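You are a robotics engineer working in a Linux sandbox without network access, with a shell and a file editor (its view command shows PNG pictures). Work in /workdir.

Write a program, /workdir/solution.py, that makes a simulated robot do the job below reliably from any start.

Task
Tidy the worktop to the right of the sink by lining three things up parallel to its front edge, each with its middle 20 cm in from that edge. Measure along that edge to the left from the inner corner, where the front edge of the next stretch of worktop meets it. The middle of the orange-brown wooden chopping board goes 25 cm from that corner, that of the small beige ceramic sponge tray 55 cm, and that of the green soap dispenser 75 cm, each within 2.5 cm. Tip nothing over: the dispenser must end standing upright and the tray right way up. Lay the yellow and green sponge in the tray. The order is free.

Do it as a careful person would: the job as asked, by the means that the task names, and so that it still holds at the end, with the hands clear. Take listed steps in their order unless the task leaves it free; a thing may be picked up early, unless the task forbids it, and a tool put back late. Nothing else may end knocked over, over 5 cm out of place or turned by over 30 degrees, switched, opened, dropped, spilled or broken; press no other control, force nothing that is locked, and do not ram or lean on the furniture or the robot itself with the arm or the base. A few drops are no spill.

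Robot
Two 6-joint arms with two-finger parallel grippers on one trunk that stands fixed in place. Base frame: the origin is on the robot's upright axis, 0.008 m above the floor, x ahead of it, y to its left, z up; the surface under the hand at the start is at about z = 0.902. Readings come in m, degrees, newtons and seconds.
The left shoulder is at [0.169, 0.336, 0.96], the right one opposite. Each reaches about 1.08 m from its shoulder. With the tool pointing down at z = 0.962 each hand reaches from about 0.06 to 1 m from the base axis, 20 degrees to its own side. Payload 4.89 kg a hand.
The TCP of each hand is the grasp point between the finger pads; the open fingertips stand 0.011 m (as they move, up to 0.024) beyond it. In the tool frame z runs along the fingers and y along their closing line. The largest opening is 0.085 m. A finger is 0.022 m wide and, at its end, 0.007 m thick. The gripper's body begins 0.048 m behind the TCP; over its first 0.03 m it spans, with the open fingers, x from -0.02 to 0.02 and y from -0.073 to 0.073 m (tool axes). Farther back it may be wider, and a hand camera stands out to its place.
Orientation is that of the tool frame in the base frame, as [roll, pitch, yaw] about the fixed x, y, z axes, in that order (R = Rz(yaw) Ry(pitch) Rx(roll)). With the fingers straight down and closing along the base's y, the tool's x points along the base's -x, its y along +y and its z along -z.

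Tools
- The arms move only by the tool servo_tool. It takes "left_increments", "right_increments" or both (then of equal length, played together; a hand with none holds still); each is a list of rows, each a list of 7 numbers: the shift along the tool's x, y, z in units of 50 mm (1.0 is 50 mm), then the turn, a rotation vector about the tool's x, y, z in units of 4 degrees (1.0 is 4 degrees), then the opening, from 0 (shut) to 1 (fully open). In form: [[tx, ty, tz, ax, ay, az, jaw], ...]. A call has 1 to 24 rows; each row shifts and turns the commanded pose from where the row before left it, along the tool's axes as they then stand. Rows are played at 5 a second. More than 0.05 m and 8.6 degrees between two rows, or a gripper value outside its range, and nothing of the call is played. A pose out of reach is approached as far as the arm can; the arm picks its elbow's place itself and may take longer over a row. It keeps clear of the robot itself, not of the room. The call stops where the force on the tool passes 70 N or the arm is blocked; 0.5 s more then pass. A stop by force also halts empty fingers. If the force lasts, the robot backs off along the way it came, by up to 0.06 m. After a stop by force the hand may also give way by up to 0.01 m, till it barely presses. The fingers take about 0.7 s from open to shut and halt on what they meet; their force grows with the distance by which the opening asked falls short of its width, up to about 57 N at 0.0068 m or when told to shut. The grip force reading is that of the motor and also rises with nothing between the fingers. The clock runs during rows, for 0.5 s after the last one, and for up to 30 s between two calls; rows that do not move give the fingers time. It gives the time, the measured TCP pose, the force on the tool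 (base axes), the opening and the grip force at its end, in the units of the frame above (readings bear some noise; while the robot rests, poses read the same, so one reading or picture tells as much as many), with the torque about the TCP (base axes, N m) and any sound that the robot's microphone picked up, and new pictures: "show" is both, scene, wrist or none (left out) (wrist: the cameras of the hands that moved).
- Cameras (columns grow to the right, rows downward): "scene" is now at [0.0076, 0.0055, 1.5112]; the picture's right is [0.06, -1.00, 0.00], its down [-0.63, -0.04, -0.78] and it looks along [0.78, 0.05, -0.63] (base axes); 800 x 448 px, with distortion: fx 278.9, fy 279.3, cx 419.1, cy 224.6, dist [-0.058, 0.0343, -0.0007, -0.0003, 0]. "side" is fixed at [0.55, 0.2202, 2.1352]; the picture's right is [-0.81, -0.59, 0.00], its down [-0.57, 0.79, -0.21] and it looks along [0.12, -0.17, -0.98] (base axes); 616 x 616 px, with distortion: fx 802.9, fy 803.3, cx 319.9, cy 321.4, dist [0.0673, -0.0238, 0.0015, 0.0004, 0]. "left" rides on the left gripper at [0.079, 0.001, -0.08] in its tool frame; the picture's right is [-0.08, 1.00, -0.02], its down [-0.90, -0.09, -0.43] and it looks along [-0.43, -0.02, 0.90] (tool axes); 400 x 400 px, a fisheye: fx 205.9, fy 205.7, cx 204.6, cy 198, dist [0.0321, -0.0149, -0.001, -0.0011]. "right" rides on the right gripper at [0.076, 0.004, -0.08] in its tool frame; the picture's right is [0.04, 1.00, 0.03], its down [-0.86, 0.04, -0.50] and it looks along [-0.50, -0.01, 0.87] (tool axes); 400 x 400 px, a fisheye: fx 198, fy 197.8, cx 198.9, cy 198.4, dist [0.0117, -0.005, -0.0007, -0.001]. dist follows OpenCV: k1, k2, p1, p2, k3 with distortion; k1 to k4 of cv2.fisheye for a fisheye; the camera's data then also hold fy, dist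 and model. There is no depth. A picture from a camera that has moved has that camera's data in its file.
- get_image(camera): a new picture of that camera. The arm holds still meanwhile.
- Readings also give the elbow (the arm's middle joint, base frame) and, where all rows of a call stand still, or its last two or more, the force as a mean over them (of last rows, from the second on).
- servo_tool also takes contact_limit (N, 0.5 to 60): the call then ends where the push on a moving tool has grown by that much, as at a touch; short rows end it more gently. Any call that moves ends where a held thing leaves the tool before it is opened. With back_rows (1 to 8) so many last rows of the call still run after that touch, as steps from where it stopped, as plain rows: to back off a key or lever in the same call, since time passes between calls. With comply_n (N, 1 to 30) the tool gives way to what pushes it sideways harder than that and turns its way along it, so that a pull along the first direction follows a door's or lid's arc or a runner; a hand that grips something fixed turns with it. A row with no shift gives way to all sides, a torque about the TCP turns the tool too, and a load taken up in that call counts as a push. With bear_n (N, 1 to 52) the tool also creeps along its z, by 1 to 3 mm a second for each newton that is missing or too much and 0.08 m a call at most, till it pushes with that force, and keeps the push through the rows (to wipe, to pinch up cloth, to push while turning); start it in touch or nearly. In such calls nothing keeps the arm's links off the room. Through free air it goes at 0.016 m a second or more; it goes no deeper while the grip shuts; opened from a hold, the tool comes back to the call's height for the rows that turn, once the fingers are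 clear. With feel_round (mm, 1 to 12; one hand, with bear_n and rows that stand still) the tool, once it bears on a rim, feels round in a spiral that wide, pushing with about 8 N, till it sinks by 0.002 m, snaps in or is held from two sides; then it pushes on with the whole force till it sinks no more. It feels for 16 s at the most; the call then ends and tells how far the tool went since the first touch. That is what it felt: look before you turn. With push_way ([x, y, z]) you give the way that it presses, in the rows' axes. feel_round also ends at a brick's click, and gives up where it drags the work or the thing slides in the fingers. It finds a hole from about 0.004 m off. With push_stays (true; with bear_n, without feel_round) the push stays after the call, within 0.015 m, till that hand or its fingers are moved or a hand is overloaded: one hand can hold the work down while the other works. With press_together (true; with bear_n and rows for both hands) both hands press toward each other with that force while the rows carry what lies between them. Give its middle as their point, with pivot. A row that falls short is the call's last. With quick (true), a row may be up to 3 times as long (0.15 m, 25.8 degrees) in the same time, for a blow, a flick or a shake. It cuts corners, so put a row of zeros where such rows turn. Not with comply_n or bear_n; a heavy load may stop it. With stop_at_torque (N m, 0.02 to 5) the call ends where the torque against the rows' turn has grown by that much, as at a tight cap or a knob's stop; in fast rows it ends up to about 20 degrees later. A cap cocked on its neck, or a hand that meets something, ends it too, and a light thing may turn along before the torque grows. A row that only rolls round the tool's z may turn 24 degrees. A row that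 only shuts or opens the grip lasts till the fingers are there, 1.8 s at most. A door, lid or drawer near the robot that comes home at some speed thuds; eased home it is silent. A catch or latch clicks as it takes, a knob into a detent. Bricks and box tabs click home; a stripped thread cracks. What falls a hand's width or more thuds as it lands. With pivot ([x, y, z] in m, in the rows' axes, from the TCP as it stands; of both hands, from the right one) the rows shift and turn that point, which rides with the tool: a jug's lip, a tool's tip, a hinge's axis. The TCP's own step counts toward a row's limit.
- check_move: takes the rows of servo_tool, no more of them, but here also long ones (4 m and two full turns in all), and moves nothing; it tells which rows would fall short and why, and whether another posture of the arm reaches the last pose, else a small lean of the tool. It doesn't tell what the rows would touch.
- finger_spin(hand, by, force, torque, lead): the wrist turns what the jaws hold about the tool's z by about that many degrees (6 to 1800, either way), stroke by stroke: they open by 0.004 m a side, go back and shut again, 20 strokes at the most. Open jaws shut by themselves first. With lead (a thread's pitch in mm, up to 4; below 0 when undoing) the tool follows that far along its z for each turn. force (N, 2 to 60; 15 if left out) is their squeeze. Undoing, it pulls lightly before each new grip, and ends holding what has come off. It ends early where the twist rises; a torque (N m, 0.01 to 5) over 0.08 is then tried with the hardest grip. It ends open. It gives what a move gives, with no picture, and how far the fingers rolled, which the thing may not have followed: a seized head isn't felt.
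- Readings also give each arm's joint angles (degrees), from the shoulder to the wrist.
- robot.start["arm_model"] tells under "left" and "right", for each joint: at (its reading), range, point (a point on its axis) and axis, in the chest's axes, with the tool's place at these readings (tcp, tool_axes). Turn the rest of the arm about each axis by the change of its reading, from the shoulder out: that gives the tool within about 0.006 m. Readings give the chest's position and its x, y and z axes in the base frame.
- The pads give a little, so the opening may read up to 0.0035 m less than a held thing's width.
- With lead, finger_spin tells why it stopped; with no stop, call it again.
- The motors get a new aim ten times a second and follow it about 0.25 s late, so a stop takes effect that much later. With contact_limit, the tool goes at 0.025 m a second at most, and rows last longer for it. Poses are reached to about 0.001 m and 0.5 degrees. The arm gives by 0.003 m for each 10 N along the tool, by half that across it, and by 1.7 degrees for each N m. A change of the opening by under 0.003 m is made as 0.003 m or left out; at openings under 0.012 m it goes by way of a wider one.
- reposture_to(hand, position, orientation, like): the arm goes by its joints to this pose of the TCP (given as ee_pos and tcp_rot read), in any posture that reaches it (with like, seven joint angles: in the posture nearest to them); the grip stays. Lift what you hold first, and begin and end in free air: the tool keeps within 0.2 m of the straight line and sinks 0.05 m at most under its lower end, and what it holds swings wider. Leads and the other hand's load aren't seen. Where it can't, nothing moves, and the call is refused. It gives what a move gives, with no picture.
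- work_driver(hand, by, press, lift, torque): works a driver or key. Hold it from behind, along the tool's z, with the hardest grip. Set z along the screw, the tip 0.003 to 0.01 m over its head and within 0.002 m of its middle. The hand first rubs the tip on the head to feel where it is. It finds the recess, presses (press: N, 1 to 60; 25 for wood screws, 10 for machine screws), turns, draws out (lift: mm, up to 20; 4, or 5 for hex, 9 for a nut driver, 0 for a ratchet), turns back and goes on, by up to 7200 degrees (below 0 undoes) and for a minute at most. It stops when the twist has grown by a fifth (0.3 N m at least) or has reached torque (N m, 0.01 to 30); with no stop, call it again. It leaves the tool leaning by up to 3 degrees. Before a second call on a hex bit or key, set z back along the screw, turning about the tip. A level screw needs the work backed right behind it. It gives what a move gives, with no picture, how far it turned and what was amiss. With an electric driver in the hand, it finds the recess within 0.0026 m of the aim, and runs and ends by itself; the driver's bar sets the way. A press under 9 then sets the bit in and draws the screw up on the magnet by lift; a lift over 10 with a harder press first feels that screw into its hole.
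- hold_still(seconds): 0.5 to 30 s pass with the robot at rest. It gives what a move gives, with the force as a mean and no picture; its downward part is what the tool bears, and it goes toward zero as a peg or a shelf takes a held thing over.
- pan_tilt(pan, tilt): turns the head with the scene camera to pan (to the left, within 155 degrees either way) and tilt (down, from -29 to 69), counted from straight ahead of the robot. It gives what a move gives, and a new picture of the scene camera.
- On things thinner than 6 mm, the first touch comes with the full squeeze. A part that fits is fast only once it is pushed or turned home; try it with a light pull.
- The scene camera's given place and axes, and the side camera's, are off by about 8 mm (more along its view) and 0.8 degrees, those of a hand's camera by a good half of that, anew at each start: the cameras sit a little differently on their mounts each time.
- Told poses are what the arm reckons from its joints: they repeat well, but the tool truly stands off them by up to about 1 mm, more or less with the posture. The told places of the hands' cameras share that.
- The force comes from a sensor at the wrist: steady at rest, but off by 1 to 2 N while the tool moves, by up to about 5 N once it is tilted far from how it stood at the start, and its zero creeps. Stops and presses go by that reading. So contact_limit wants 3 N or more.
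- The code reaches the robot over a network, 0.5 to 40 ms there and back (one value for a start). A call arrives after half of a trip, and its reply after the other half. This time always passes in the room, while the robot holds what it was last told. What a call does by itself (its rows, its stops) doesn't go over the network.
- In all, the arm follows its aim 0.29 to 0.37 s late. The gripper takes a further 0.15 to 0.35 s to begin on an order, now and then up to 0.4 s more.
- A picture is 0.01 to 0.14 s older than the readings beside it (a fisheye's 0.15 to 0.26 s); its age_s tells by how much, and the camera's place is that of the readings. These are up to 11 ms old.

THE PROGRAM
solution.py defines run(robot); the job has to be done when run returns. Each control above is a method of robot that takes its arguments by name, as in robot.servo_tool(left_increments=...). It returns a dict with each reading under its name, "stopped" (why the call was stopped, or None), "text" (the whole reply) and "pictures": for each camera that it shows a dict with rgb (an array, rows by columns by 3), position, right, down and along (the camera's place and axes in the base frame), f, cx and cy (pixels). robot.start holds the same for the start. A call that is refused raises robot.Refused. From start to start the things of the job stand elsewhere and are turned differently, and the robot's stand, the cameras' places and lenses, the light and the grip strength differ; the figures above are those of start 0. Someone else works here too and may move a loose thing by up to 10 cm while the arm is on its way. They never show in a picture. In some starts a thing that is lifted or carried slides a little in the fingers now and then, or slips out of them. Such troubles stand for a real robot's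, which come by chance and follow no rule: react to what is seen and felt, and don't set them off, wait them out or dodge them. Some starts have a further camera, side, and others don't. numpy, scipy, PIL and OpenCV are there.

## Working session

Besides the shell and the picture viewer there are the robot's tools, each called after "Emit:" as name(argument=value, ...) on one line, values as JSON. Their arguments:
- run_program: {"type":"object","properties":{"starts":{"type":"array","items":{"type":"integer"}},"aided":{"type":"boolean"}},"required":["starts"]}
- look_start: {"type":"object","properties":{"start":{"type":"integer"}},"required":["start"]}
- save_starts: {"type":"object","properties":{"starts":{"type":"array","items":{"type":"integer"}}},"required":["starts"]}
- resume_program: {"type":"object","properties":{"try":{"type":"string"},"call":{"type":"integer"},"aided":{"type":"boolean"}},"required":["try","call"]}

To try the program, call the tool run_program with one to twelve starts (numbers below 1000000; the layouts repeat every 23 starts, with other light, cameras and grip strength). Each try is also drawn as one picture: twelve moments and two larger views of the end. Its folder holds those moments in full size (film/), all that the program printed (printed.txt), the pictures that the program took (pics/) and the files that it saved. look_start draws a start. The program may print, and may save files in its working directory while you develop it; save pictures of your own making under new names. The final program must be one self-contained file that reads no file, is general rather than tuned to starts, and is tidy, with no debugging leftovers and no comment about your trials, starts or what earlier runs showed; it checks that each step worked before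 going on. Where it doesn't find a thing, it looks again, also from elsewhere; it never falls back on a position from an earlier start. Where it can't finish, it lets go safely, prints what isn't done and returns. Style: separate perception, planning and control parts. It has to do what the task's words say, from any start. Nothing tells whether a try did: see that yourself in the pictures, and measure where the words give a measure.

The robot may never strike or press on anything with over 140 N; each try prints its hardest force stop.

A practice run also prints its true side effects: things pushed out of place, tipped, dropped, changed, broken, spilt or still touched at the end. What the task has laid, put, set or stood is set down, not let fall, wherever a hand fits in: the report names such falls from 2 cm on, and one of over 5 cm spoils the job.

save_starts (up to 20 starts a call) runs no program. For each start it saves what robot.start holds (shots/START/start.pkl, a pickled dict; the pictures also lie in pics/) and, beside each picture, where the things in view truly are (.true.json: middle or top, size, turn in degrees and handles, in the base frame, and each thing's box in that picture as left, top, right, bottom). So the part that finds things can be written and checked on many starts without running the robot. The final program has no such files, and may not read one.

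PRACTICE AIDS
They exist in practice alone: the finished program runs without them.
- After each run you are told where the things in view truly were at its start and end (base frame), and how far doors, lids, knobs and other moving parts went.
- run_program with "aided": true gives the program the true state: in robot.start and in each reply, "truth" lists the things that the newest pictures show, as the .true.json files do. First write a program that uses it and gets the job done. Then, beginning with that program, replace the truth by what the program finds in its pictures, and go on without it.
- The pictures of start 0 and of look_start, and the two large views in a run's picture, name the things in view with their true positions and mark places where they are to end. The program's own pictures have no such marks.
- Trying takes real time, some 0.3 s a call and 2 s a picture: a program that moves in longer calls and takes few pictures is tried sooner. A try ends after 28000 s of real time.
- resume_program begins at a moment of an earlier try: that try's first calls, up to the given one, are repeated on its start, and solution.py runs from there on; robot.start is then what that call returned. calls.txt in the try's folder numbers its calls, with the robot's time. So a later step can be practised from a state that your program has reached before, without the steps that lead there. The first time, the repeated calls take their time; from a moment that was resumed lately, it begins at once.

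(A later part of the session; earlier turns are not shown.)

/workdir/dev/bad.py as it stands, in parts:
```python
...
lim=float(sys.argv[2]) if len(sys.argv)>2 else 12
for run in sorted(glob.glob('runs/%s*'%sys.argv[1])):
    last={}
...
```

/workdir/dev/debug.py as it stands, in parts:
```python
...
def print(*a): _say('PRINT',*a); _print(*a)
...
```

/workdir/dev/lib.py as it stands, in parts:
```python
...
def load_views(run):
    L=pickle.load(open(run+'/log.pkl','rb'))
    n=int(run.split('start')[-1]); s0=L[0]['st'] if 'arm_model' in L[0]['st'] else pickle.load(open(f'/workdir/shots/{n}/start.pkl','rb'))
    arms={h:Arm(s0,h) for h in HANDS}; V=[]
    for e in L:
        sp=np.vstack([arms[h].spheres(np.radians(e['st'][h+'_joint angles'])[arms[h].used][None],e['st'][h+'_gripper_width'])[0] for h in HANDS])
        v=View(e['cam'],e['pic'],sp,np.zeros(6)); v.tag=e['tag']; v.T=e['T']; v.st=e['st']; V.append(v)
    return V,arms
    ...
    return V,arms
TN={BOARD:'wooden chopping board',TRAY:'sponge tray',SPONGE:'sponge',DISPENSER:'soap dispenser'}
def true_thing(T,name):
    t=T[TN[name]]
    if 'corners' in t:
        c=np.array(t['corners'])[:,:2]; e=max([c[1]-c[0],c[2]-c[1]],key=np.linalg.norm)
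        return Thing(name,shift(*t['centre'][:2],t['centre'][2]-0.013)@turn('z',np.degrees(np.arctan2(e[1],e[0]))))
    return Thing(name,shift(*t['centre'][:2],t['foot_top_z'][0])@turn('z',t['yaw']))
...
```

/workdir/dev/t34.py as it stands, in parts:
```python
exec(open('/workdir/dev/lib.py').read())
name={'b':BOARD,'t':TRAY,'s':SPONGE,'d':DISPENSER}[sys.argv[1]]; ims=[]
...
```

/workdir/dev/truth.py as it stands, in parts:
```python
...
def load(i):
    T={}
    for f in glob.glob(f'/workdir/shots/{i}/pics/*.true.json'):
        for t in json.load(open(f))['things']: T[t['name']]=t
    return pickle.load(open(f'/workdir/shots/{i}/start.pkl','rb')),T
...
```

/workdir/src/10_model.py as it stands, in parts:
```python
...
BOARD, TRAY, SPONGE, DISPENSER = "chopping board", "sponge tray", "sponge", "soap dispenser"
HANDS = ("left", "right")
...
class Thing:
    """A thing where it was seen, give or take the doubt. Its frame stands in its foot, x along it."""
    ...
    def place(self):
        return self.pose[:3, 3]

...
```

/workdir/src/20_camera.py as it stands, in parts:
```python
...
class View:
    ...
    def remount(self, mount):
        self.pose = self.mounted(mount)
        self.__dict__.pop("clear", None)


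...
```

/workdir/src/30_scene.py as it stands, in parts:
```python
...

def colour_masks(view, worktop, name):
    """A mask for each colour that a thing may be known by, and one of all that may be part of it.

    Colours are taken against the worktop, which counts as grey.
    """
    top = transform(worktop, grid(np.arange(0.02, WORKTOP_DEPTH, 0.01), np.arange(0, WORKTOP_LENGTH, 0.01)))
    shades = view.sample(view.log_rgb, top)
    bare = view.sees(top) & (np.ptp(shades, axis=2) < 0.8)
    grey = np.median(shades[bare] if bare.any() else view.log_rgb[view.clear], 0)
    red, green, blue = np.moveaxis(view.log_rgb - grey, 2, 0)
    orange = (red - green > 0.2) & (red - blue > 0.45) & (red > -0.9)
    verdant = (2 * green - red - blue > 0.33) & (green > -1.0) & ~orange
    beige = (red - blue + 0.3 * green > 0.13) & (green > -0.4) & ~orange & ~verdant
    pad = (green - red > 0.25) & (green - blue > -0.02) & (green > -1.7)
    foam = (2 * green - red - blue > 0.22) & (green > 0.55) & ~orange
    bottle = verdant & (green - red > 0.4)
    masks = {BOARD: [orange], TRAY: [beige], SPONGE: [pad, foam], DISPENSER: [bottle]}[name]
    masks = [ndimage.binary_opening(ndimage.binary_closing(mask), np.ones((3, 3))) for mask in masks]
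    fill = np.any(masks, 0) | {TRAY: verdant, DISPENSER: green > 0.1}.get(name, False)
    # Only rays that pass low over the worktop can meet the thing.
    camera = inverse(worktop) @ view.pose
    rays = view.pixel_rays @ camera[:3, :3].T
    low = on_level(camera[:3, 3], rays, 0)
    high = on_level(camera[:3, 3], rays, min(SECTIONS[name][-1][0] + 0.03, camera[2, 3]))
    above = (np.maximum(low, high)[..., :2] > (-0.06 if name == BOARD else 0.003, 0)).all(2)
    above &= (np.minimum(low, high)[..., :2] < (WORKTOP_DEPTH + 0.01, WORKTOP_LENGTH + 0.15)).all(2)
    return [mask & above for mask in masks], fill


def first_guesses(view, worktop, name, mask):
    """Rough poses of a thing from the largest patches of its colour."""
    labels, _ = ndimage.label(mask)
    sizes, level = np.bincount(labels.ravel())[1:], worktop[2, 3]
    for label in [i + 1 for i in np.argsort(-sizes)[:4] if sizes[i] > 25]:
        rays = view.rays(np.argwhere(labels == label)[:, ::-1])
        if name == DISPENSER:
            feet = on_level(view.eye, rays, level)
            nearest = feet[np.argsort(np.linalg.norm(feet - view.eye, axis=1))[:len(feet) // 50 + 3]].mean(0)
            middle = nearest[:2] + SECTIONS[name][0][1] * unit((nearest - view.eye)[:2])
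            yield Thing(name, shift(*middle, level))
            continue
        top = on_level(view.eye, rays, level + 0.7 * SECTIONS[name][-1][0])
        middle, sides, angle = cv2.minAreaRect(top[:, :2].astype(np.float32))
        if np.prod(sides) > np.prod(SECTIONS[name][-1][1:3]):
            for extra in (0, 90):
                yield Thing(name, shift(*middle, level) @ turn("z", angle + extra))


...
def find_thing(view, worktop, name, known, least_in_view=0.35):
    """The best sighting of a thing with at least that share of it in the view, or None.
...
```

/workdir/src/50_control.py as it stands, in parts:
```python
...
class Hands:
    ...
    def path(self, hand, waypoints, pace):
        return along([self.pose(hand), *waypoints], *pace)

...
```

```bash
cd /workdir && cat > dev/t35.py <<'E'
exec(open('/workdir/dev/lib.py').read())
src=open('/workdir/src/30_scene.py').read()
a=src.index('def colour_masks'); b=src.index('def first_guesses')
old=src[a:b]
variants={'old':old,
 'new':old.replace("bottle = verdant & (green - red > 0.4)","bottle = (2 * green - red - blue > 0.33) & (green - red > 0.4) & (green > -1.7)"),
 'mid':old.replace("bottle = verdant & (green - red > 0.4)","bottle = (2 * green - red - blue > 0.33) & (green - red > 0.4) & (green > -1.35)")}
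R={k:[] for k in variants}
for run in sorted(sum((glob.glob('runs/%s*'%p) for p in sys.argv[1:]),[])):
    if not os.path.exists(run+'/log.pkl'): continue
    V,arms=load_views(run); L=pickle.load(open(run+'/log.pkl','rb'))
    for i,(v,e) in enumerate(zip(V,L)):
        if DISPENSER not in e['things'] or 'soap dispenser' not in v.T: continue
        v.remount(e['mount']); W=e['worktop']; K={n:Thing(n,*t) for n,t in e['things'].items()}
        tr=true_thing(v.T,DISPENSER)
        if np.linalg.norm(tr.place-v.eye)>0.42 or abs(tr.place[2]-W[2,3])>0.005: continue
        for k,s in variants.items():
            exec(s)
            t=find_thing(v,W,DISPENSER,K)
            R[k].append(np.nan if t is None else 1000*np.linalg.norm((t.place-tr.place)[:2]))
        r=[R[k][-1] for k in R]
        if len(set(np.isnan(r)))>1 or np.nanmax(r+[0])-np.nanmin(r+[99])>3: print(run[5:],i,np.round(r,1),flush=True)
for k,r in R.items():
    r=np.array(r); print(k,len(r),'miss',np.isnan(r).sum(),'mean %.2f p95 %.1f max %.1f'%(np.nanmean(r),np.nanpercentile(r,95),np.nanmax(r)))
E
(timeout 570 python dev/t35.py 022 021 > /tmp/a.txt 2>&1 &) ; timeout 570 python dev/t35.py 020_start5 020_start6; cat /tmp/a.txt
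```

```text
020_start53 40 [nan 1.  1.4]
020_start57 33 [nan nan 3.1]
020_start59 25 [5.2 3.9 0.5]
020_start59 40 [nan 2.8 2.8]
020_start60 39 [4.8 8.4 8. ]
020_start60 40 [nan  5. nan]
020_start61 41 [11.1  2.7  3.4]
020_start61 43 [nan 2.8 4.9]
020_start61 45 [nan 8.8 9.1]
020_start68 45 [nan 1.5 1.4]
old 172 miss 80 mean 4.13 p95 7.0 max 11.1
new 172 miss 74 mean 4.05 p95 7.5 max 9.4
mid 172 miss 74 mean 3.99 p95 7.1 max 9.1
021_start48 24 [nan 3.9 nan]
022_start49 33 [2.1 2.6 7.2]
022_start49 34 [14.3  2.5  3.5]
022_start49 53 [nan 1.2 1.1]
022_start55 23 [nan 4.8 4.4]
022_start55 36 [12.4  1.6  4.5]
022_start58 54 [nan 2.1 nan]
```

```bash
cd /workdir && cat /tmp/a.txt | tail -8; python - <<'E'
import re
p='src/30_scene.py'; s=open(p).read()
s=s.replace("""    verdant = (2 * green - red - blue > 0.33) & (green > -1.0) & ~orange
""","""    greenness = 2 * green - red - blue
    verdant = (greenness > 0.33) & (green > -1.0) & ~orange
""")
s=s.replace("foam = (2 * green - red - blue > 0.22) &","foam = (greenness > 0.22) &")
s=s.replace("bottle = verdant & (green - red > 0.4)","bottle = (greenness > 0.33) & (green - red > 0.4) & (green > -1.7)")
open(p,'w').write(s)
E
cat > dev/t36.py <<'E'
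exec(open('/workdir/dev/lib.py').read())
# false sightings of the dispenser in survey views, with nothing known
n=0;bad=0;found=0
for run in sorted(sum((glob.glob('runs/%s*'%p) for p in sys.argv[1:]),[])):
    if not os.path.exists(run+'/log.pkl'): continue
    V,arms=load_views(run); L=pickle.load(open(run+'/log.pkl','rb'))
    k=next((i for i,e in enumerate(L) if e['things']),None)
    if k is None: continue
    M={h:[e['mount'] for e in L if e['cam']==h][-1] for h in HANDS}; W=L[k]['worktop']; out=[]
    for v in V[:k]:
        v.remount(M[v.camera]); t=find_thing(v,W,DISPENSER,{})
        T=v.T if 'soap dispenser' in v.T else V[k].T
        out.append('-' if t is None else '%.0f'%(1000*np.linalg.norm((t.place-true_thing(T,DISPENSER).place)[:2])))
    print(run[5:],*out,end=' | ',flush=True)
E
(timeout 570 python dev/t36.py 015 022 > /tmp/a.txt 2>&1 &) ; timeout 570 python dev/t36.py 020 014; sleep 20; cat /tmp/a.txt
```

```text
022_start62 61 [5.8 2.5 2.2]
022_start62 62 [nan 4.9 5.1]
022_start66 34 [2.  2.4 5.3]
022_start66 35 [54.9  7.2  7.9]
022_start66 65 [6.6 nan nan]
old 241 miss 110 mean 4.71 p95 7.2 max 54.9
new 241 miss 105 mean 3.97 p95 7.0 max 9.1
mid 241 miss 107 mean 4.04 p95 6.7 max 8.8
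014_start28 6 - - - 4 9 5 6 6 | 014_start31 - - - - 3 - 5 3 5 | 014_start33 13 - - - 9 - - 2 2 | 020_start47 14 - - - 14 - - 2 5 | 020_start48 - - - - 3 4 4 3 4 | 020_start51 5 - - - 5 9 4 6 5 | 020_start53 - - - - 5 6 - 2 3 | 020_start54 - - - - 4 2 4 3 4 | 020_start56 - - - - - - 5 4 4 | 020_start57 5 - - - 5 - - 3 3 | 020_start59 - - - - - 2 3 1 2 | 020_start60 - - - - - 4 - 4 3 | 020_start61 4 - - - 6 - - 2 1 | 020_start67 5 - - - 5 - 4 5 2 | 020_start68 6 - - - 7 3 7 6 4 | 015_start46 - - - - 8 - - 5 4 | 015_start48 - - - - 3 4 3 3 3 | 015_start49 3 3 - - 2 1 2 3 - | 015_start50 3 - - - 2 - 1 3 6 | 015_start52 - - - - 84 - - 2 5 | 015_start53 - - - - 4 6 - 2 3 | 015_start55 - - - - 2 4 5 3 5 | 015_start57 4 - - - 4 - - 3 3 | 015_start58 6 - - - - 2 2 1 1 | 015_start63 20 - - - 5 7 4 5 4 | 015_start64 11 - - - 7 6 - 4 4 | 015_start65 4 - - - 5 - 6 9 7 | 022_start49 2 3 - - 3 1 3 1 - | 022_start55 - - - - 1 4 6 3 5 | 022_start58 - - - - - 2 0 2 0 | 022_start62 - - - - 5 - - 2 4 | 022_start66 7 - - - 6 5 4 4 22 | 
```

```bash
cd /workdir && cat src/*.py > solution.py && python -c "import solution" && awk 'length>110' solution.py | wc -l; grep -n "truth\|pickle\|open(" solution.py
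```

```text
0
```

Emit:
run_program(starts=[100,101,102,103,104,105,106,107,108,109,110,111], aided=false)

```text
start 100: the program ran to its end; ended at 272 s after 202 calls; force stops 0; side effects: none; picture: runs/023_start100/film.png
truly, at the start (base frame, m): soap dispenser middle [0.89, 0.079, 0.984], turned -22.0 degrees; sink worktop top [0.456, -0.196, 0.9], turned -95.0 degrees; wooden chopping board middle [0.402, -0.457, 0.909], turned -75.0 degrees; sponge tray middle [0.663, 0.025, 0.913], turned -91.0 degrees; sponge middle [0.871, -0.217, 0.914]; whisk middle [0.661, -0.244, 0.916], turned -138.0 degrees; mixer tap spout middle [0.86, 0.566, 1.162], turned to 42.0 degrees (shut 0.0, open 60.0)
truly, at the end (base frame, m): soap dispenser middle [0.526, 0.007, 0.984], turned -20.0 degrees; sink worktop top [0.456, -0.196, 0.9], turned -95.0 degrees; wooden chopping board middle [0.478, -0.491, 0.909], turned -96.0 degrees; sponge tray middle [0.509, -0.192, 0.913], turned -95.0 degrees; sponge middle [0.507, -0.191, 0.918]; mixer tap spout middle [0.86, 0.566, 1.162], turned to 42.0 degrees (shut 0.0, open 60.0)
truly, parts that move: mixer tap spout turns from 0 (shut) to 60 (open) degrees: 42 at the start, 42 to 42 on the way, 42 at the end; soap dispenser pump slides from 0 (shut) to 13 (open) mm: -0 at the start, -0 to -0 on the way, -0 at the end; worktop socket left switch turns from -10 (shut) to 10 (open) degrees: 10 at the start, 10 to 10 on the way, 10 at the end; worktop socket right switch turns from -10 (shut) to 10 (open) degrees: 10 at the start, 10 to 10 on the way, 10 at the end; air fryer heat dial turns from 0 (shut) to 240 (open) degrees: 0 at the start, 0 to 0 on the way, 0 at the end
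Everything is in its place.

start 101: the program ran to its end; ended at 324 s after 222 calls; force stops 0; side effects: none; picture: runs/023_start101/film.png
truly, at the start (base frame, m): soap dispenser middle [0.881, 0.126, 0.996], turned -30.0 degrees; sink worktop top [0.467, -0.084, 0.913], turned -96.0 degrees; wooden chopping board middle [0.42, -0.126, 0.921], turned -76.0 degrees; sponge tray middle [0.843, -0.042, 0.926], turned -92.0 degrees; sponge middle [0.775, -0.308, 0.926]; soap dispenser pump middle [0.873, 0.131, 1.101], slid to -0.0 (shut 0.0, open 0.013); whisk middle [0.718, -0.105, 0.927], turned -72.0 degrees
truly, at the end (base frame, m): soap dispenser middle [0.547, 0.118, 0.996], turned -32.0 degrees; sink worktop top [0.467, -0.084, 0.913], turned -96.0 degrees; wooden chopping board middle [0.486, -0.379, 0.921], turned -97.0 degrees; sponge tray middle [0.521, -0.08, 0.926], turned -96.0 degrees; sponge middle [0.52, -0.082, 0.93]
truly, parts that move: soap dispenser pump slides from 0 (shut) to 13 (open) mm: -0 at the start, -0 to -0 on the way, -0 at the end; worktop socket left switch turns from -10 (shut) to 10 (open) degrees: 10 at the start, 10 to 10 on the way, 10 at the end; worktop socket right switch turns from -10 (shut) to 10 (open) degrees: 10 at the start, 10 to 10 on the way, 10 at the end; baking cupboard door turns from 0 (shut) to 100 (open) degrees: 0 at the start, 0 to 0 on the way, 0 at the end
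Starting again with the sponge tray: it slipped out of the fingers
Everything is in its place.

start 102: the program ran to its end; ended at 281 s after 210 calls; force stops 0; side effects: none; picture: runs/023_start102/film.png
truly, at the start (base frame, m): soap dispenser middle [0.744, 0.256, 1.001], turned 179.0 degrees; sink worktop top [0.455, -0.07, 0.918], turned -94.0 degrees; wooden chopping board middle [0.487, -0.266, 0.926], turned -74.0 degrees; sponge tray middle [0.66, 0.124, 0.931], turned -90.0 degrees; sponge middle [0.83, -0.266, 0.931]; whisk middle [0.675, -0.162, 0.932], turned -93.0 degrees
truly, at the end (base frame, m): soap dispenser middle [0.523, 0.136, 1.001], turned -179.0 degrees; sink worktop top [0.455, -0.07, 0.918], turned -94.0 degrees; wooden chopping board middle [0.486, -0.366, 0.926], turned -94.0 degrees; sponge tray middle [0.508, -0.07, 0.931], turned -93.0 degrees; sponge middle [0.509, -0.07, 0.935]; mixer tap spout middle [0.84, 0.703, 1.18], turned to 42.0 degrees (shut 0.0, open 60.0); soap dispenser pump middle [0.533, 0.136, 1.106], slid to -0.0 (shut 0.0, open 0.013)
truly, parts that move: mixer tap spout turns from 0 (shut) to 60 (open) degrees: 42 at the start, 42 to 42 on the way, 42 at the end; worktop socket left switch turns from -10 (shut) to 10 (open) degrees: 10 at the start, 10 to 10 on the way, 10 at the end; worktop socket right switch turns from -10 (shut) to 10 (open) degrees: 10 at the start, 10 to 10 on the way, 10 at the end; soap dispenser pump slides from 0 (shut) to 13 (open) mm: -0 at the start, -0 to -0 on the way, -0 at the end
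Starting again with the chopping board: it lies elsewhere now
Everything is in its place.

start 103: the program ran to its end; ended at 315 s after 239 calls; force stops 0; side effects: none; picture: runs/023_start103/film.png
truly, at the start (base frame, m): soap dispenser middle [0.923, 0.328, 0.991], turned -21.0 degrees; sink worktop top [0.589, -0.019, 0.907], turned -85.0 degrees; wooden chopping board middle [0.542, -0.056, 0.916], turned -65.0 degrees; sponge tray middle [0.782, 0.219, 0.92], turned -81.0 degrees; sponge middle [0.98, -0.064, 0.92]
truly, at the end (base frame, m): soap dispenser middle [0.618, 0.197, 0.991], turned -21.0 degrees; sink worktop top [0.589, -0.019, 0.907], turned -85.0 degrees; wooden chopping board middle [0.669, -0.3, 0.916], turned -85.0 degrees; sponge tray middle [0.639, -0.005, 0.92], turned -84.0 degrees; sponge middle [0.639, -0.003, 0.924]; glass worktop saver middle [0.43, -0.797, 0.91], turned -85.0 degrees; soap dispenser pump middle [0.609, 0.201, 1.096], slid to -0.0 (shut 0.0, open 0.013)
truly, parts that move: worktop socket left switch turns from -10 (shut) to 10 (open) degrees: 10 at the start, 10 to 10 on the way, 10 at the end; worktop socket right switch turns from -10 (shut) to 10 (open) degrees: 10 at the start, 10 to 10 on the way, 10 at the end; soap dispenser pump slides from 0 (shut) to 13 (open) mm: -0 at the start, -0 to -0 on the way, -0 at the end; baking cupboard door turns from 0 (shut) to 100 (open) degrees: 17.6 at the start, 17.6 to 17.6 on the way, 17.6 at the end; air fryer heat dial turns from 0 (shut) to 240 (open) degrees: 0 at the start, 0 to 0 on the way, 0 at the end
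Everything is in its place.

start 104: the program ran to its end; ended at 289 s after 203 calls; force stops 0; side effects: none; picture: runs/023_start104/film.png
truly, at the start (base frame, m): soap dispenser middle [0.9, 0.194, 0.998], turned 86.0 degrees; sink worktop top [0.453, -0.033, 0.915], turned -90.0 degrees; wooden chopping board middle [0.447, -0.162, 0.923], turned -70.0 degrees; sponge tray middle [0.786, 0.021, 0.928], turned -86.0 degrees; sponge middle [0.791, -0.167, 0.928]; whisk middle [0.652, -0.06, 0.929], turned -70.0 degrees; mixer tap spout middle [0.787, 0.763, 1.176], turned to 42.0 degrees (shut 0.0, open 60.0)
truly, at the end (base frame, m): soap dispenser middle [0.503, 0.174, 0.998], turned 84.0 degrees; sink worktop top [0.453, -0.033, 0.915], turned -90.0 degrees; wooden chopping board middle [0.502, -0.326, 0.923], turned -91.0 degrees; sponge tray middle [0.505, -0.025, 0.928], turned -91.0 degrees; sponge middle [0.505, -0.023, 0.932]; soap dispenser pump middle [0.502, 0.164, 1.103], slid to -0.0 (shut 0.0, open 0.013); mixer tap spout middle [0.787, 0.763, 1.176], turned to 42.0 degrees (shut 0.0, open 60.0); glass worktop saver middle [0.22, -0.792, 0.917], turned -90.0 degrees
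truly, parts that move: mixer tap spout turns from 0 (shut) to 60 (open) degrees: 42 at the start, 42 to 42 on the way, 42 at the end; worktop socket left switch turns from -10 (shut) to 10 (open) degrees: 10 at the start, 10 to 10 on the way, 10 at the end; worktop socket right switch turns from -10 (shut) to 10 (open) degrees: 10 at the start, 10 to 10 on the way, 10 at the end; soap dispenser pump slides from 0 (shut) to 13 (open) mm: -0 at the start, -0 to -0 on the way, -0 at the end; air fryer heat dial turns from 0 (shut) to 240 (open) degrees: 0 at the start, 0 to 0 on the way, 0 at the end
Everything is in its place.

start 105: the program ran to its end; ended at 276 s after 200 calls; force stops 0; side effects: none; picture: runs/023_start105/film.png
truly, at the start (base frame, m): soap dispenser middle [0.913, 0.24, 0.986], turned -69.0 degrees; sink worktop top [0.484, -0.014, 0.903], turned -86.0 degrees; wooden chopping board middle [0.571, -0.189, 0.911], turned -66.0 degrees; sponge tray middle [0.728, 0.205, 0.916], turned -82.0 degrees; sponge middle [0.852, 0.019, 0.916]; whisk middle [0.745, -0.03, 0.918], turned -97.0 degrees; soap dispenser pump middle [0.91, 0.249, 1.091], slid to -0.0 (shut 0.0, open 0.013)
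truly, at the end (base frame, m): soap dispenser middle [0.517, 0.199, 0.987], turned -71.0 degrees; sink worktop top [0.484, -0.014, 0.903], turned -86.0 degrees; wooden chopping board middle [0.555, -0.3, 0.911], turned -86.0 degrees; sponge tray middle [0.535, -0.001, 0.916], turned -85.0 degrees; sponge middle [0.536, -0.002, 0.92]; soap dispenser pump middle [0.513, 0.209, 1.091], slid to -0.0 (shut 0.0, open 0.013); glass worktop saver middle [0.305, -0.787, 0.905], turned -86.0 degrees; mixer tap spout middle [0.761, 0.803, 1.165], turned to 42.0 degrees (shut 0.0, open 60.0); air fryer heat dial middle [0.603, -0.878, 1.138], turned to 0.0 degrees (shut 0.0, open 240.0)
truly, parts that move: soap dispenser pump slides from 0 (shut) to 13 (open) mm: -0 at the start, -0 to -0 on the way, -0 at the end; mixer tap spout turns from 0 (shut) to 60 (open) degrees: 42 at the start, 42 to 42 on the way, 42 at the end; worktop socket left switch turns from -10 (shut) to 10 (open) degrees: 10 at the start, 10 to 10 on the way, 10 at the end; worktop socket right switch turns from -10 (shut) to 10 (open) degrees: 10 at the start, 10 to 10 on the way, 10 at the end; air fryer heat dial turns from 0 (shut) to 240 (open) degrees: 0 at the start, 0 to 0 on the way, 0 at the end
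Everything is in its place.

start 106: the program ran to its end; ended at 334 s after 250 calls; force stops 0; side effects: none; picture: runs/023_start106/film.png
truly, at the start (base frame, m): soap dispenser middle [0.921, 0.185, 0.989], turned 154.0 degrees; sink worktop top [0.524, -0.133, 0.906], turned -93.0 degrees; wooden chopping board middle [0.494, -0.21, 0.914], turned -73.0 degrees; sponge tray middle [0.707, 0.118, 0.919], turned -89.0 degrees; sponge middle [0.816, 0.046, 0.919]; whisk middle [0.731, -0.241, 0.92], turned -39.0 degrees; soap dispenser pump middle [0.93, 0.181, 1.094], slid to -0.0 (shut 0.0, open 0.013)
truly, at the end (base frame, m): soap dispenser middle [0.584, 0.075, 0.99], turned 158.0 degrees; sink worktop top [0.524, -0.133, 0.906], turned -93.0 degrees; wooden chopping board middle [0.562, -0.424, 0.914], turned -93.0 degrees; sponge tray middle [0.574, -0.126, 0.919], turned -92.0 degrees; sponge middle [0.575, -0.13, 0.923]
truly, parts that move: soap dispenser pump slides from 0 (shut) to 13 (open) mm: -0 at the start, -0 to -0 on the way, -0 at the end; worktop socket left switch turns from -10 (shut) to 10 (open) degrees: 10 at the start, 10 to 10 on the way, 10 at the end; worktop socket right switch turns from -10 (shut) to 10 (open) degrees: 10 at the start, 10 to 10 on the way, 10 at the end; baking cupboard door turns from 0 (shut) to 100 (open) degrees: 0 at the start, 0 to 0 on the way, 0 at the end
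Starting again with the sponge tray: it doesn't show where it was
Everything is in its place.

start 107: the program ran to its end; ended at 280 s after 213 calls; force stops 0; side effects: none; picture: runs/023_start107/film.png
truly, at the start (base frame, m): soap dispenser middle [0.823, 0.33, 0.999], turned -105.0 degrees; sink worktop top [0.493, -0.026, 0.915], turned -91.0 degrees; wooden chopping board middle [0.469, -0.111, 0.924], turned -71.0 degrees; sponge tray middle [0.692, 0.276, 0.928], turned -87.0 degrees; sponge middle [0.82, 0.182, 0.928]; soap dispenser pump middle [0.825, 0.34, 1.103], slid to -0.0 (shut 0.0, open 0.013); whisk middle [0.756, -0.072, 0.929], turned -147.0 degrees
truly, at the end (base frame, m): soap dispenser middle [0.546, 0.182, 0.999], turned -106.0 degrees; sink worktop top [0.493, -0.026, 0.915], turned -91.0 degrees; wooden chopping board middle [0.539, -0.318, 0.924], turned -92.0 degrees; sponge tray middle [0.548, -0.011, 0.928], turned -91.0 degrees; sponge middle [0.548, -0.01, 0.932]; soap dispenser pump middle [0.549, 0.192, 1.103], slid to -0.0 (shut 0.0, open 0.013); glass worktop saver middle [0.249, -0.782, 0.917], turned -91.0 degrees
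truly, parts that move: soap dispenser pump slides from 0 (shut) to 13 (open) mm: -0 at the start, -0 to -0 on the way, -0 at the end; worktop socket left switch turns from -10 (shut) to 10 (open) degrees: 10 at the start, 10 to 10 on the way, 10 at the end; worktop socket right switch turns from -10 (shut) to 10 (open) degrees: 10 at the start, 10 to 10 on the way, 10 at the end; air fryer heat dial turns from 0 (shut) to 240 (open) degrees: 0 at the start, 0 to 0 on the way, 0 at the end; baking cupboard door turns from 0 (shut) to 100 (open) degrees: 0 at the start, 0 to 0 on the way, 0 at the end; tap lever turns from 0 (shut) to 40 (open) degrees: 0 at the start, 0 to 0 on the way, 0 at the end
Starting again with the chopping board: it lies elsewhere now
Everything is in its place.

start 108: the program ran to its end; ended at 269 s after 198 calls; force stops 0; side effects: none; picture: runs/023_start108/film.png
truly, at the start (base frame, m): soap dispenser middle [0.901, 0.353, 0.999], turned 116.0 degrees; sink worktop top [0.505, -0.035, 0.916], turned -84.0 degrees; wooden chopping board middle [0.517, -0.244, 0.924], turned -64.0 degrees; sponge tray middle [0.808, 0.195, 0.928], turned -80.0 degrees; sponge middle [0.915, 0.044, 0.929]; mixer tap spout middle [0.754, 0.791, 1.177], turned to 42.0 degrees (shut 0.0, open 60.0)
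truly, at the end (base frame, m): soap dispenser middle [0.531, 0.178, 0.999], turned 119.0 degrees; sink worktop top [0.505, -0.035, 0.916], turned -84.0 degrees; wooden chopping board middle [0.585, -0.319, 0.924], turned -84.0 degrees; sponge tray middle [0.557, -0.021, 0.928], turned -84.0 degrees; sponge middle [0.558, -0.016, 0.933]; mixer tap spout middle [0.754, 0.791, 1.177], turned to 42.0 degrees (shut 0.0, open 60.0); soap dispenser pump middle [0.536, 0.169, 1.104], slid to -0.0 (shut 0.0, open 0.013); glass worktop saver middle [0.353, -0.814, 0.918], turned -84.0 degrees
truly, parts that move: mixer tap spout turns from 0 (shut) to 60 (open) degrees: 42 at the start, 42 to 42 on the way, 42 at the end; worktop socket left switch turns from -10 (shut) to 10 (open) degrees: 10 at the start, 10 to 10 on the way, 10 at the end; worktop socket right switch turns from -10 (shut) to 10 (open) degrees: 10 at the start, 10 to 10 on the way, 10 at the end; soap dispenser pump slides from 0 (shut) to 13 (open) mm: -0 at the start, -0 to -0 on the way, -0 at the end; air fryer heat dial turns from 0 (shut) to 240 (open) degrees: 0 at the start, 0 to 0 on the way, 0 at the end; tap lever turns from 0 (shut) to 40 (open) degrees: 0 at the start, 0 to 0 on the way, 0 at the end
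Everything is in its place.

start 109: the program ran to its end; ended at 291 s after 214 calls; force stops 0; side effects: none; picture: runs/023_start109/film.png
truly, at the start (base frame, m): soap dispenser middle [0.9, 0.201, 0.998], turned -169.0 degrees; sink worktop top [0.517, -0.065, 0.914], turned -88.0 degrees; wooden chopping board middle [0.479, -0.268, 0.923], turned -68.0 degrees; sponge tray middle [0.883, 0.039, 0.927], turned -84.0 degrees; sponge middle [0.877, -0.205, 0.927]; mixer tap spout middle [0.817, 0.744, 1.176], turned to 42.0 degrees (shut 0.0, open 60.0)
truly, at the end (base frame, m): soap dispenser middle [0.566, 0.15, 0.998], turned -167.0 degrees; sink worktop top [0.517, -0.065, 0.914], turned -88.0 degrees; wooden chopping board middle [0.578, -0.351, 0.923], turned -88.0 degrees; sponge tray middle [0.567, -0.056, 0.927], turned -88.0 degrees; sponge middle [0.567, -0.054, 0.931]; mixer tap spout middle [0.817, 0.744, 1.176], turned to 42.0 degrees (shut 0.0, open 60.0); soap dispenser pump middle [0.576, 0.152, 1.103], slid to -0.0 (shut 0.0, open 0.013); glass worktop saver middle [0.316, -0.834, 0.917], turned -88.0 degrees
truly, parts that move: mixer tap spout turns from 0 (shut) to 60 (open) degrees: 42 at the start, 42 to 42 on the way, 42 at the end; worktop socket left switch turns from -10 (shut) to 10 (open) degrees: 10 at the start, 10 to 10 on the way, 10 at the end; worktop socket right switch turns from -10 (shut) to 10 (open) degrees: 10 at the start, 10 to 10 on the way, 10 at the end; soap dispenser pump slides from 0 (shut) to 13 (open) mm: -0 at the start, -0 to -0 on the way, -0 at the end; air fryer heat dial turns from 0 (shut) to 240 (open) degrees: 0 at the start, 0 to 0 on the way, 0 at the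 end
Starting again with the chopping board: it lies elsewhere now
Everything is in its place.

start 110: the program ran to its end; ended at 312 s after 235 calls; force stops 0; side effects: none; picture: runs/023_start110/film.png
truly, at the start (base frame, m): soap dispenser middle [0.799, 0.224, 0.992], turned 0.0 degrees; sink worktop top [0.472, -0.082, 0.908], turned -94.0 degrees; wooden chopping board middle [0.434, -0.294, 0.917], turned -74.0 degrees; sponge tray middle [0.678, 0.15, 0.921], turned -90.0 degrees; sponge middle [0.901, -0.046, 0.921]; soap dispenser pump middle [0.789, 0.224, 1.097], slid to -0.0 (shut 0.0, open 0.013); whisk middle [0.743, -0.136, 0.922], turned -40.0 degrees
truly, at the end (base frame, m): soap dispenser middle [0.54, 0.124, 0.992], turned 1.0 degrees; sink worktop top [0.472, -0.082, 0.908], turned -94.0 degrees; wooden chopping board middle [0.5, -0.375, 0.917], turned -95.0 degrees; sponge tray middle [0.526, -0.079, 0.921], turned -94.0 degrees; sponge middle [0.524, -0.078, 0.925]
truly, parts that move: soap dispenser pump slides from 0 (shut) to 13 (open) mm: -0 at the start, -0 to -0 on the way, -0 at the end; worktop socket left switch turns from -10 (shut) to 10 (open) degrees: 10 at the start, 10 to 10 on the way, 10 at the end; worktop socket right switch turns from -10 (shut) to 10 (open) degrees: 10 at the start, 10 to 10 on the way, 10 at the end
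Everything is in its place.

start 111: the program ran to its end; ended at 263 s after 207 calls; force stops 0; side effects: none; picture: runs/023_start111/film.png
truly, at the start (base frame, m): soap dispenser middle [0.865, 0.105, 0.993], turned -167.0 degrees; sink worktop top [0.403, -0.137, 0.91], turned -95.0 degrees; wooden chopping board middle [0.381, -0.244, 0.918], turned -75.0 degrees; sponge tray middle [0.663, 0.093, 0.923], turned -91.0 degrees; sponge middle [0.83, -0.029, 0.923]; whisk middle [0.645, -0.266, 0.924], turned -132.0 degrees; worktop socket left switch middle [0.846, -0.532, 1.137], turned to 10.0 degrees (shut -10.0, open 10.0); worktop socket right switch middle [0.843, -0.554, 1.137], turned to 10.0 degrees (shut -10.0, open 10.0); mixer tap spout middle [0.809, 0.624, 1.172], turned to 42.0 degrees (shut 0.0, open 60.0)
truly, at the end (base frame, m): soap dispenser middle [0.469, 0.067, 0.993], turned -167.0 degrees; sink worktop top [0.403, -0.137, 0.91], turned -95.0 degrees; wooden chopping board middle [0.427, -0.431, 0.918], turned -95.0 degrees; sponge tray middle [0.452, -0.13, 0.923], turned -95.0 degrees; sponge middle [0.451, -0.132, 0.927]; mixer tap spout middle [0.809, 0.624, 1.172], turned to 42.0 degrees (shut 0.0, open 60.0); whisk middle [0.645, -0.266, 0.924], turned -132.0 degrees; worktop socket left switch middle [0.846, -0.532, 1.137], turned to 10.0 degrees (shut -10.0, open 10.0); worktop socket right switch middle [0.843, -0.554, 1.137], turned to 10.0 degrees (shut -10.0, open 10.0)
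truly, parts that move: worktop socket left switch turns from -10 (shut) to 10 (open) degrees: 10 at the start, 10 to 10 on the way, 10 at the end; worktop socket right switch turns from -10 (shut) to 10 (open) degrees: 10 at the start, 10 to 10 on the way, 10 at the end; mixer tap spout turns from 0 (shut) to 60 (open) degrees: 42 at the start, 42 to 42 on the way, 42 at the end; soap dispenser pump slides from 0 (shut) to 13 (open) mm: -0 at the start, -0 to -0 on the way, -0 at the end; baking cupboard door turns from 0 (shut) to 100 (open) degrees: 0 at the start, 0 to 0 on the way, 0 at the end
Starting again with the chopping board: it lies elsewhere now
Everything is in its place.
```

```bash
cd /workdir && ls runs/023_start101; cat > dev/measure.py <<'E'
import sys,numpy as np
# start, worktop x y yaw, board x y yaw, tray x y yaw, dispenser x y, sponge x y
for line in sys.stdin:
    if not line.strip(): continue
    s,wx,wy,wa,bx,by,ba,tx,ty,ta,dx,dy,sx,sy=map(float,line.split())
    a=np.radians(wa+90); n=np.array([np.cos(a),np.sin(a)]); l=np.array([-n[1],n[0]]); c=np.array([wx,wy])-.15*n-.54*l
    e=lambda p,u:1000*np.linalg.norm(np.array(p)-(c+.2*n+u*l))
    print(int(s),'board %.0f mm %+.0f deg | tray %.0f mm %+.0f deg | dispenser %.0f mm | sponge off tray centre %.0f mm'%(e((bx,by),.25),ba-wa,e((tx,ty),.55),(ta-wa+90)%180-90,e((dx,dy),.75),1000*np.hypot(sx-tx,sy-ty)))
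E
python dev/measure.py <<'E'
100 .456 -.196 -95 .478 -.491 -96 .509 -.192 -95 .526 .007 .507 -.191
101 .467 -.084 -96 .486 -.379 -97 .521 -.08 -96 .547 .118 .52 -.082
102 .455 -.07 -94 .486 -.366 -94 .508 -.07 -93 .523 .136 .509 -.07
103 .589 -.019 -85 .669 -.3 -85 .639 -.005 -84 .618 .197 .639 -.003
104 .453 -.033 -90 .502 -.326 -91 .505 -.025 -91 .503 .174 .505 -.023
105 .484 -.014 -86 .555 -.3 -86 .535 -.001 -85 .517 .199 .536 -.002
106 .524 -.133 -93 .562 -.424 -93 .574 -.126 -92 .584 .075 .575 -.13
107 .493 -.026 -91 .539 -.318 -92 .548 -.011 -91 .546 .182 .548 -.01
108 .505 -.035 -84 .585 -.319 -84 .557 -.021 -84 .531 .178 .558 -.016
109 .517 -.065 -88 .578 -.351 -88 .567 -.056 -88 .566 .15 .567 -.054
110 .472 -.082 -94 .5 -.375 -95 .526 -.079 -94 .54 .124 .524 -.078
111 .403 -.137 -95 .427 -.431 -95 .452 -.13 -95 .469 .067 .451 -.132
E
grep -n -i "left the tool" -B12 -A8 runs/023_start101/calls.txt | cut -c1-220
```

```text
calls.txt
film
film.png
pics
printed.txt
solution.py
100 board 3 mm -1 deg | tray 3 mm +0 deg | dispenser 3 mm | sponge off tray centre 2 mm
101 board 1 mm -1 deg | tray 3 mm +0 deg | dispenser 8 mm | sponge off tray centre 2 mm
102 board 3 mm +0 deg | tray 7 mm +1 deg | dispenser 3 mm | sponge off tray centre 1 mm
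103 board 6 mm +0 deg | tray 1 mm +1 deg | dispenser 3 mm | sponge off tray centre 2 mm
104 board 3 mm -1 deg | tray 3 mm -1 deg | dispenser 3 mm | sponge off tray centre 2 mm
105 board 1 mm +0 deg | tray 2 mm +1 deg | dispenser 2 mm | sponge off tray centre 1 mm
106 board 3 mm +0 deg | tray 1 mm +1 deg | dispenser 1 mm | sponge off tray centre 4 mm
107 board 2 mm -1 deg | tray 8 mm +0 deg | dispenser 1 mm | sponge off tray centre 1 mm
108 board 1 mm +0 deg | tray 4 mm +0 deg | dispenser 2 mm | sponge off tray centre 5 mm
109 board 2 mm +0 deg | tray 3 mm +0 deg | dispenser 7 mm | sponge off tray centre 2 mm
110 board 2 mm -1 deg | tray 5 mm +0 deg | dispenser 3 mm | sponge off tray centre 2 mm
111 board 1 mm +0 deg | tray 2 mm +0 deg | dispenser 2 mm | sponge off tray centre 2 mm
```

View /workdir/runs/023_start101/film.png

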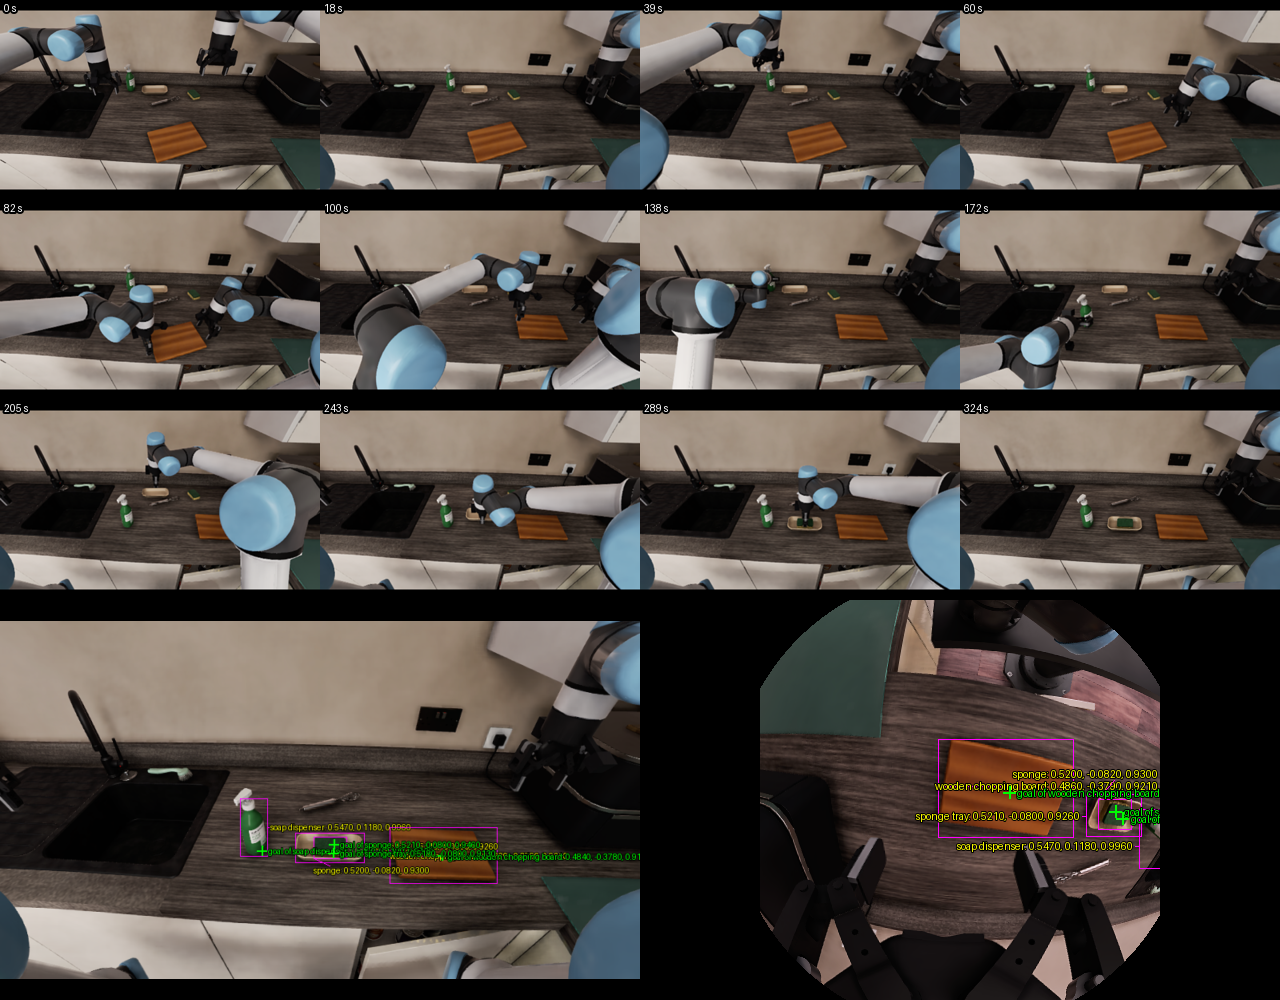

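```bash
cd /workdir && sed -n 118,150p runs/023_start101/calls.txt | cut -c1-200; ls runs/023_start101/pics | grep png | tr '\n' ' '; echo; ls runs/023_start106/pics | grep png | tr '\n' ' '
```

```text
118 181.9 s servo_tool
119 182.9 s hold_still
120 183.0 s get_image
121 186.7 s servo_tool
122 187.7 s hold_still
123 187.7 s get_image
124 189.9 s servo_tool
125 190.9 s hold_still
126 190.9 s get_image
127 192.9 s servo_tool
128 193.9 s hold_still
129 193.9 s get_image
130 195.7 s servo_tool
131 196.6 s servo_tool
132 198.2 s servo_tool
133 199.2 s hold_still
134 199.2 s get_image
135 201.4 s servo_tool
136 202.7 s servo_tool
137 202.7 s check_move
138 204.8 s servo_tool
139 205.8 s hold_still
140 205.8 s get_image
141 217.5 s check_move
142 218.4 s servo_tool
143 219.4 s hold_still
144 219.4 s get_image
145 223.2 s servo_tool
146 224.2 s hold_still
147 224.2 s get_image
148 226.3 s servo_tool
149 227.3 s hold_still
150 227.3 s get_image
000_left.png 000_right.png 000_scene.png 000_side.png 007_right.png 011_right.png 016_right.png 021_right.png 025_right.png 033_left.png 037_left.png 042_left.png 047_left.png 055_right.png 058_right.png 062_right.png 065_right.png 070_left.png 073_left.png 077_left.png 080_left.png 092_right.png 100_left.png 103_left.png 107_left.png 110_left.png 113_left.png 117_left.png 122_left.png 127_left.png 134_left.png 143_right.png 146_right.png 149_right.png 153_right.png 158_right.png 165_right.png 170_right.png 173_right.png 176_right.png 180_right.png 185_right.png 190_right.png 196_right.png 202_right.png 205_right.png 208_right.png 211_right.png 216_right.png 220_right.png 222_right.png 231_right.png 234_right.png 238_right.png 245_left.png 252_right.png 
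000_left.png 000_right.png 000_scene.png 000_side.png 007_right.png 011_right.png 016_right.png 021_right.png 025_right.png 033_left.png 037_left.png 042_left.png 047_left.png 055_right.png 058_right.png 062_right.png 065_right.png 070_left.png 073_left.png 077_left.png 080_left.png 092_right.png 102_left.png 106_left.png 109_left.png 113_left.png 118_left.png 123_left.png 130_left.png 136_left.png 139_left.png 143_left.png 146_left.png 150_left.png 155_left.png 157_left.png 166_left.png 174_left.png 177_left.png 181_left.png 187_left.png 190_left.png 193_left.png 198_left.png 206_right.png 209_right.png 212_right.png 215_right.png 221_right.png 224_right.png 230_right.png 238_left.png 242_left.png 245_left.png 248_left.png 251_left.png 254_left.png 260_left.png 264_left.png 271_left.png 275_left.png 282_right.png 
```

```bash
cd /workdir && python - <<'E'
import cv2,numpy as np
a=['101/153_right','101/158_right','101/165_right','101/170_right','106/102_left','106/106_left','106/109_left','106/113_left','106/118_left','106/123_left','106/130_left','106/136_left']
ims=[]
for x in a:
    r,n=x.split('/'); im=cv2.imread(f'runs/023_start{r}/pics/{n}.png')[::-1,::-1].copy(); cv2.putText(im,x,(5,15),0,.5,(0,255,255),1); ims.append(cv2.resize(im,(320,320)))
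cv2.imwrite('dev/m.png',np.vstack([np.hstack(ims[i:i+4]) for i in range(0,12,4)]))
E
```

```text
(no output)
```

View /workdir/dev/m.png

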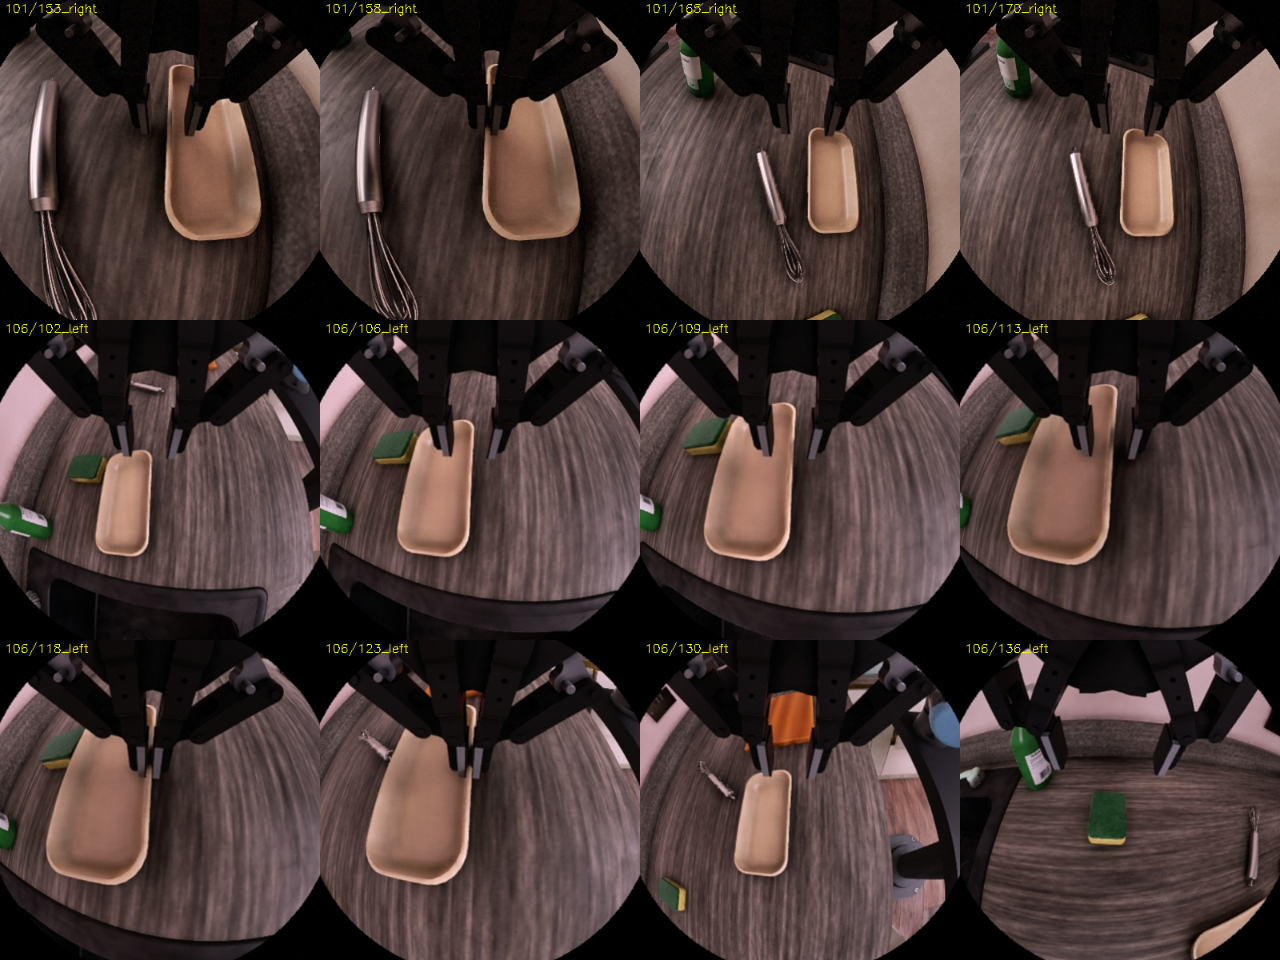

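```bash
cd /workdir && python - <<'E'
import cv2,numpy as np
a='150_left 155_left 157_left 166_left 174_left 177_left 181_left 187_left 190_left 193_left 198_left 206_right 209_right 212_right 215_right 221_right 224_right 230_right 238_left 242_left'.split()
ims=[]
for n in a:
    im=cv2.imread(f'runs/023_start106/pics/{n}.png')[::-1,::-1].copy(); cv2.putText(im,n,(5,20),0,.7,(0,255,255),2); ims.append(cv2.resize(im,(280,280)))
cv2.imwrite('dev/m.png',np.vstack([np.hstack(ims[i:i+5]) for i in range(0,20,5)]))
E
```

```text
(no output)
```

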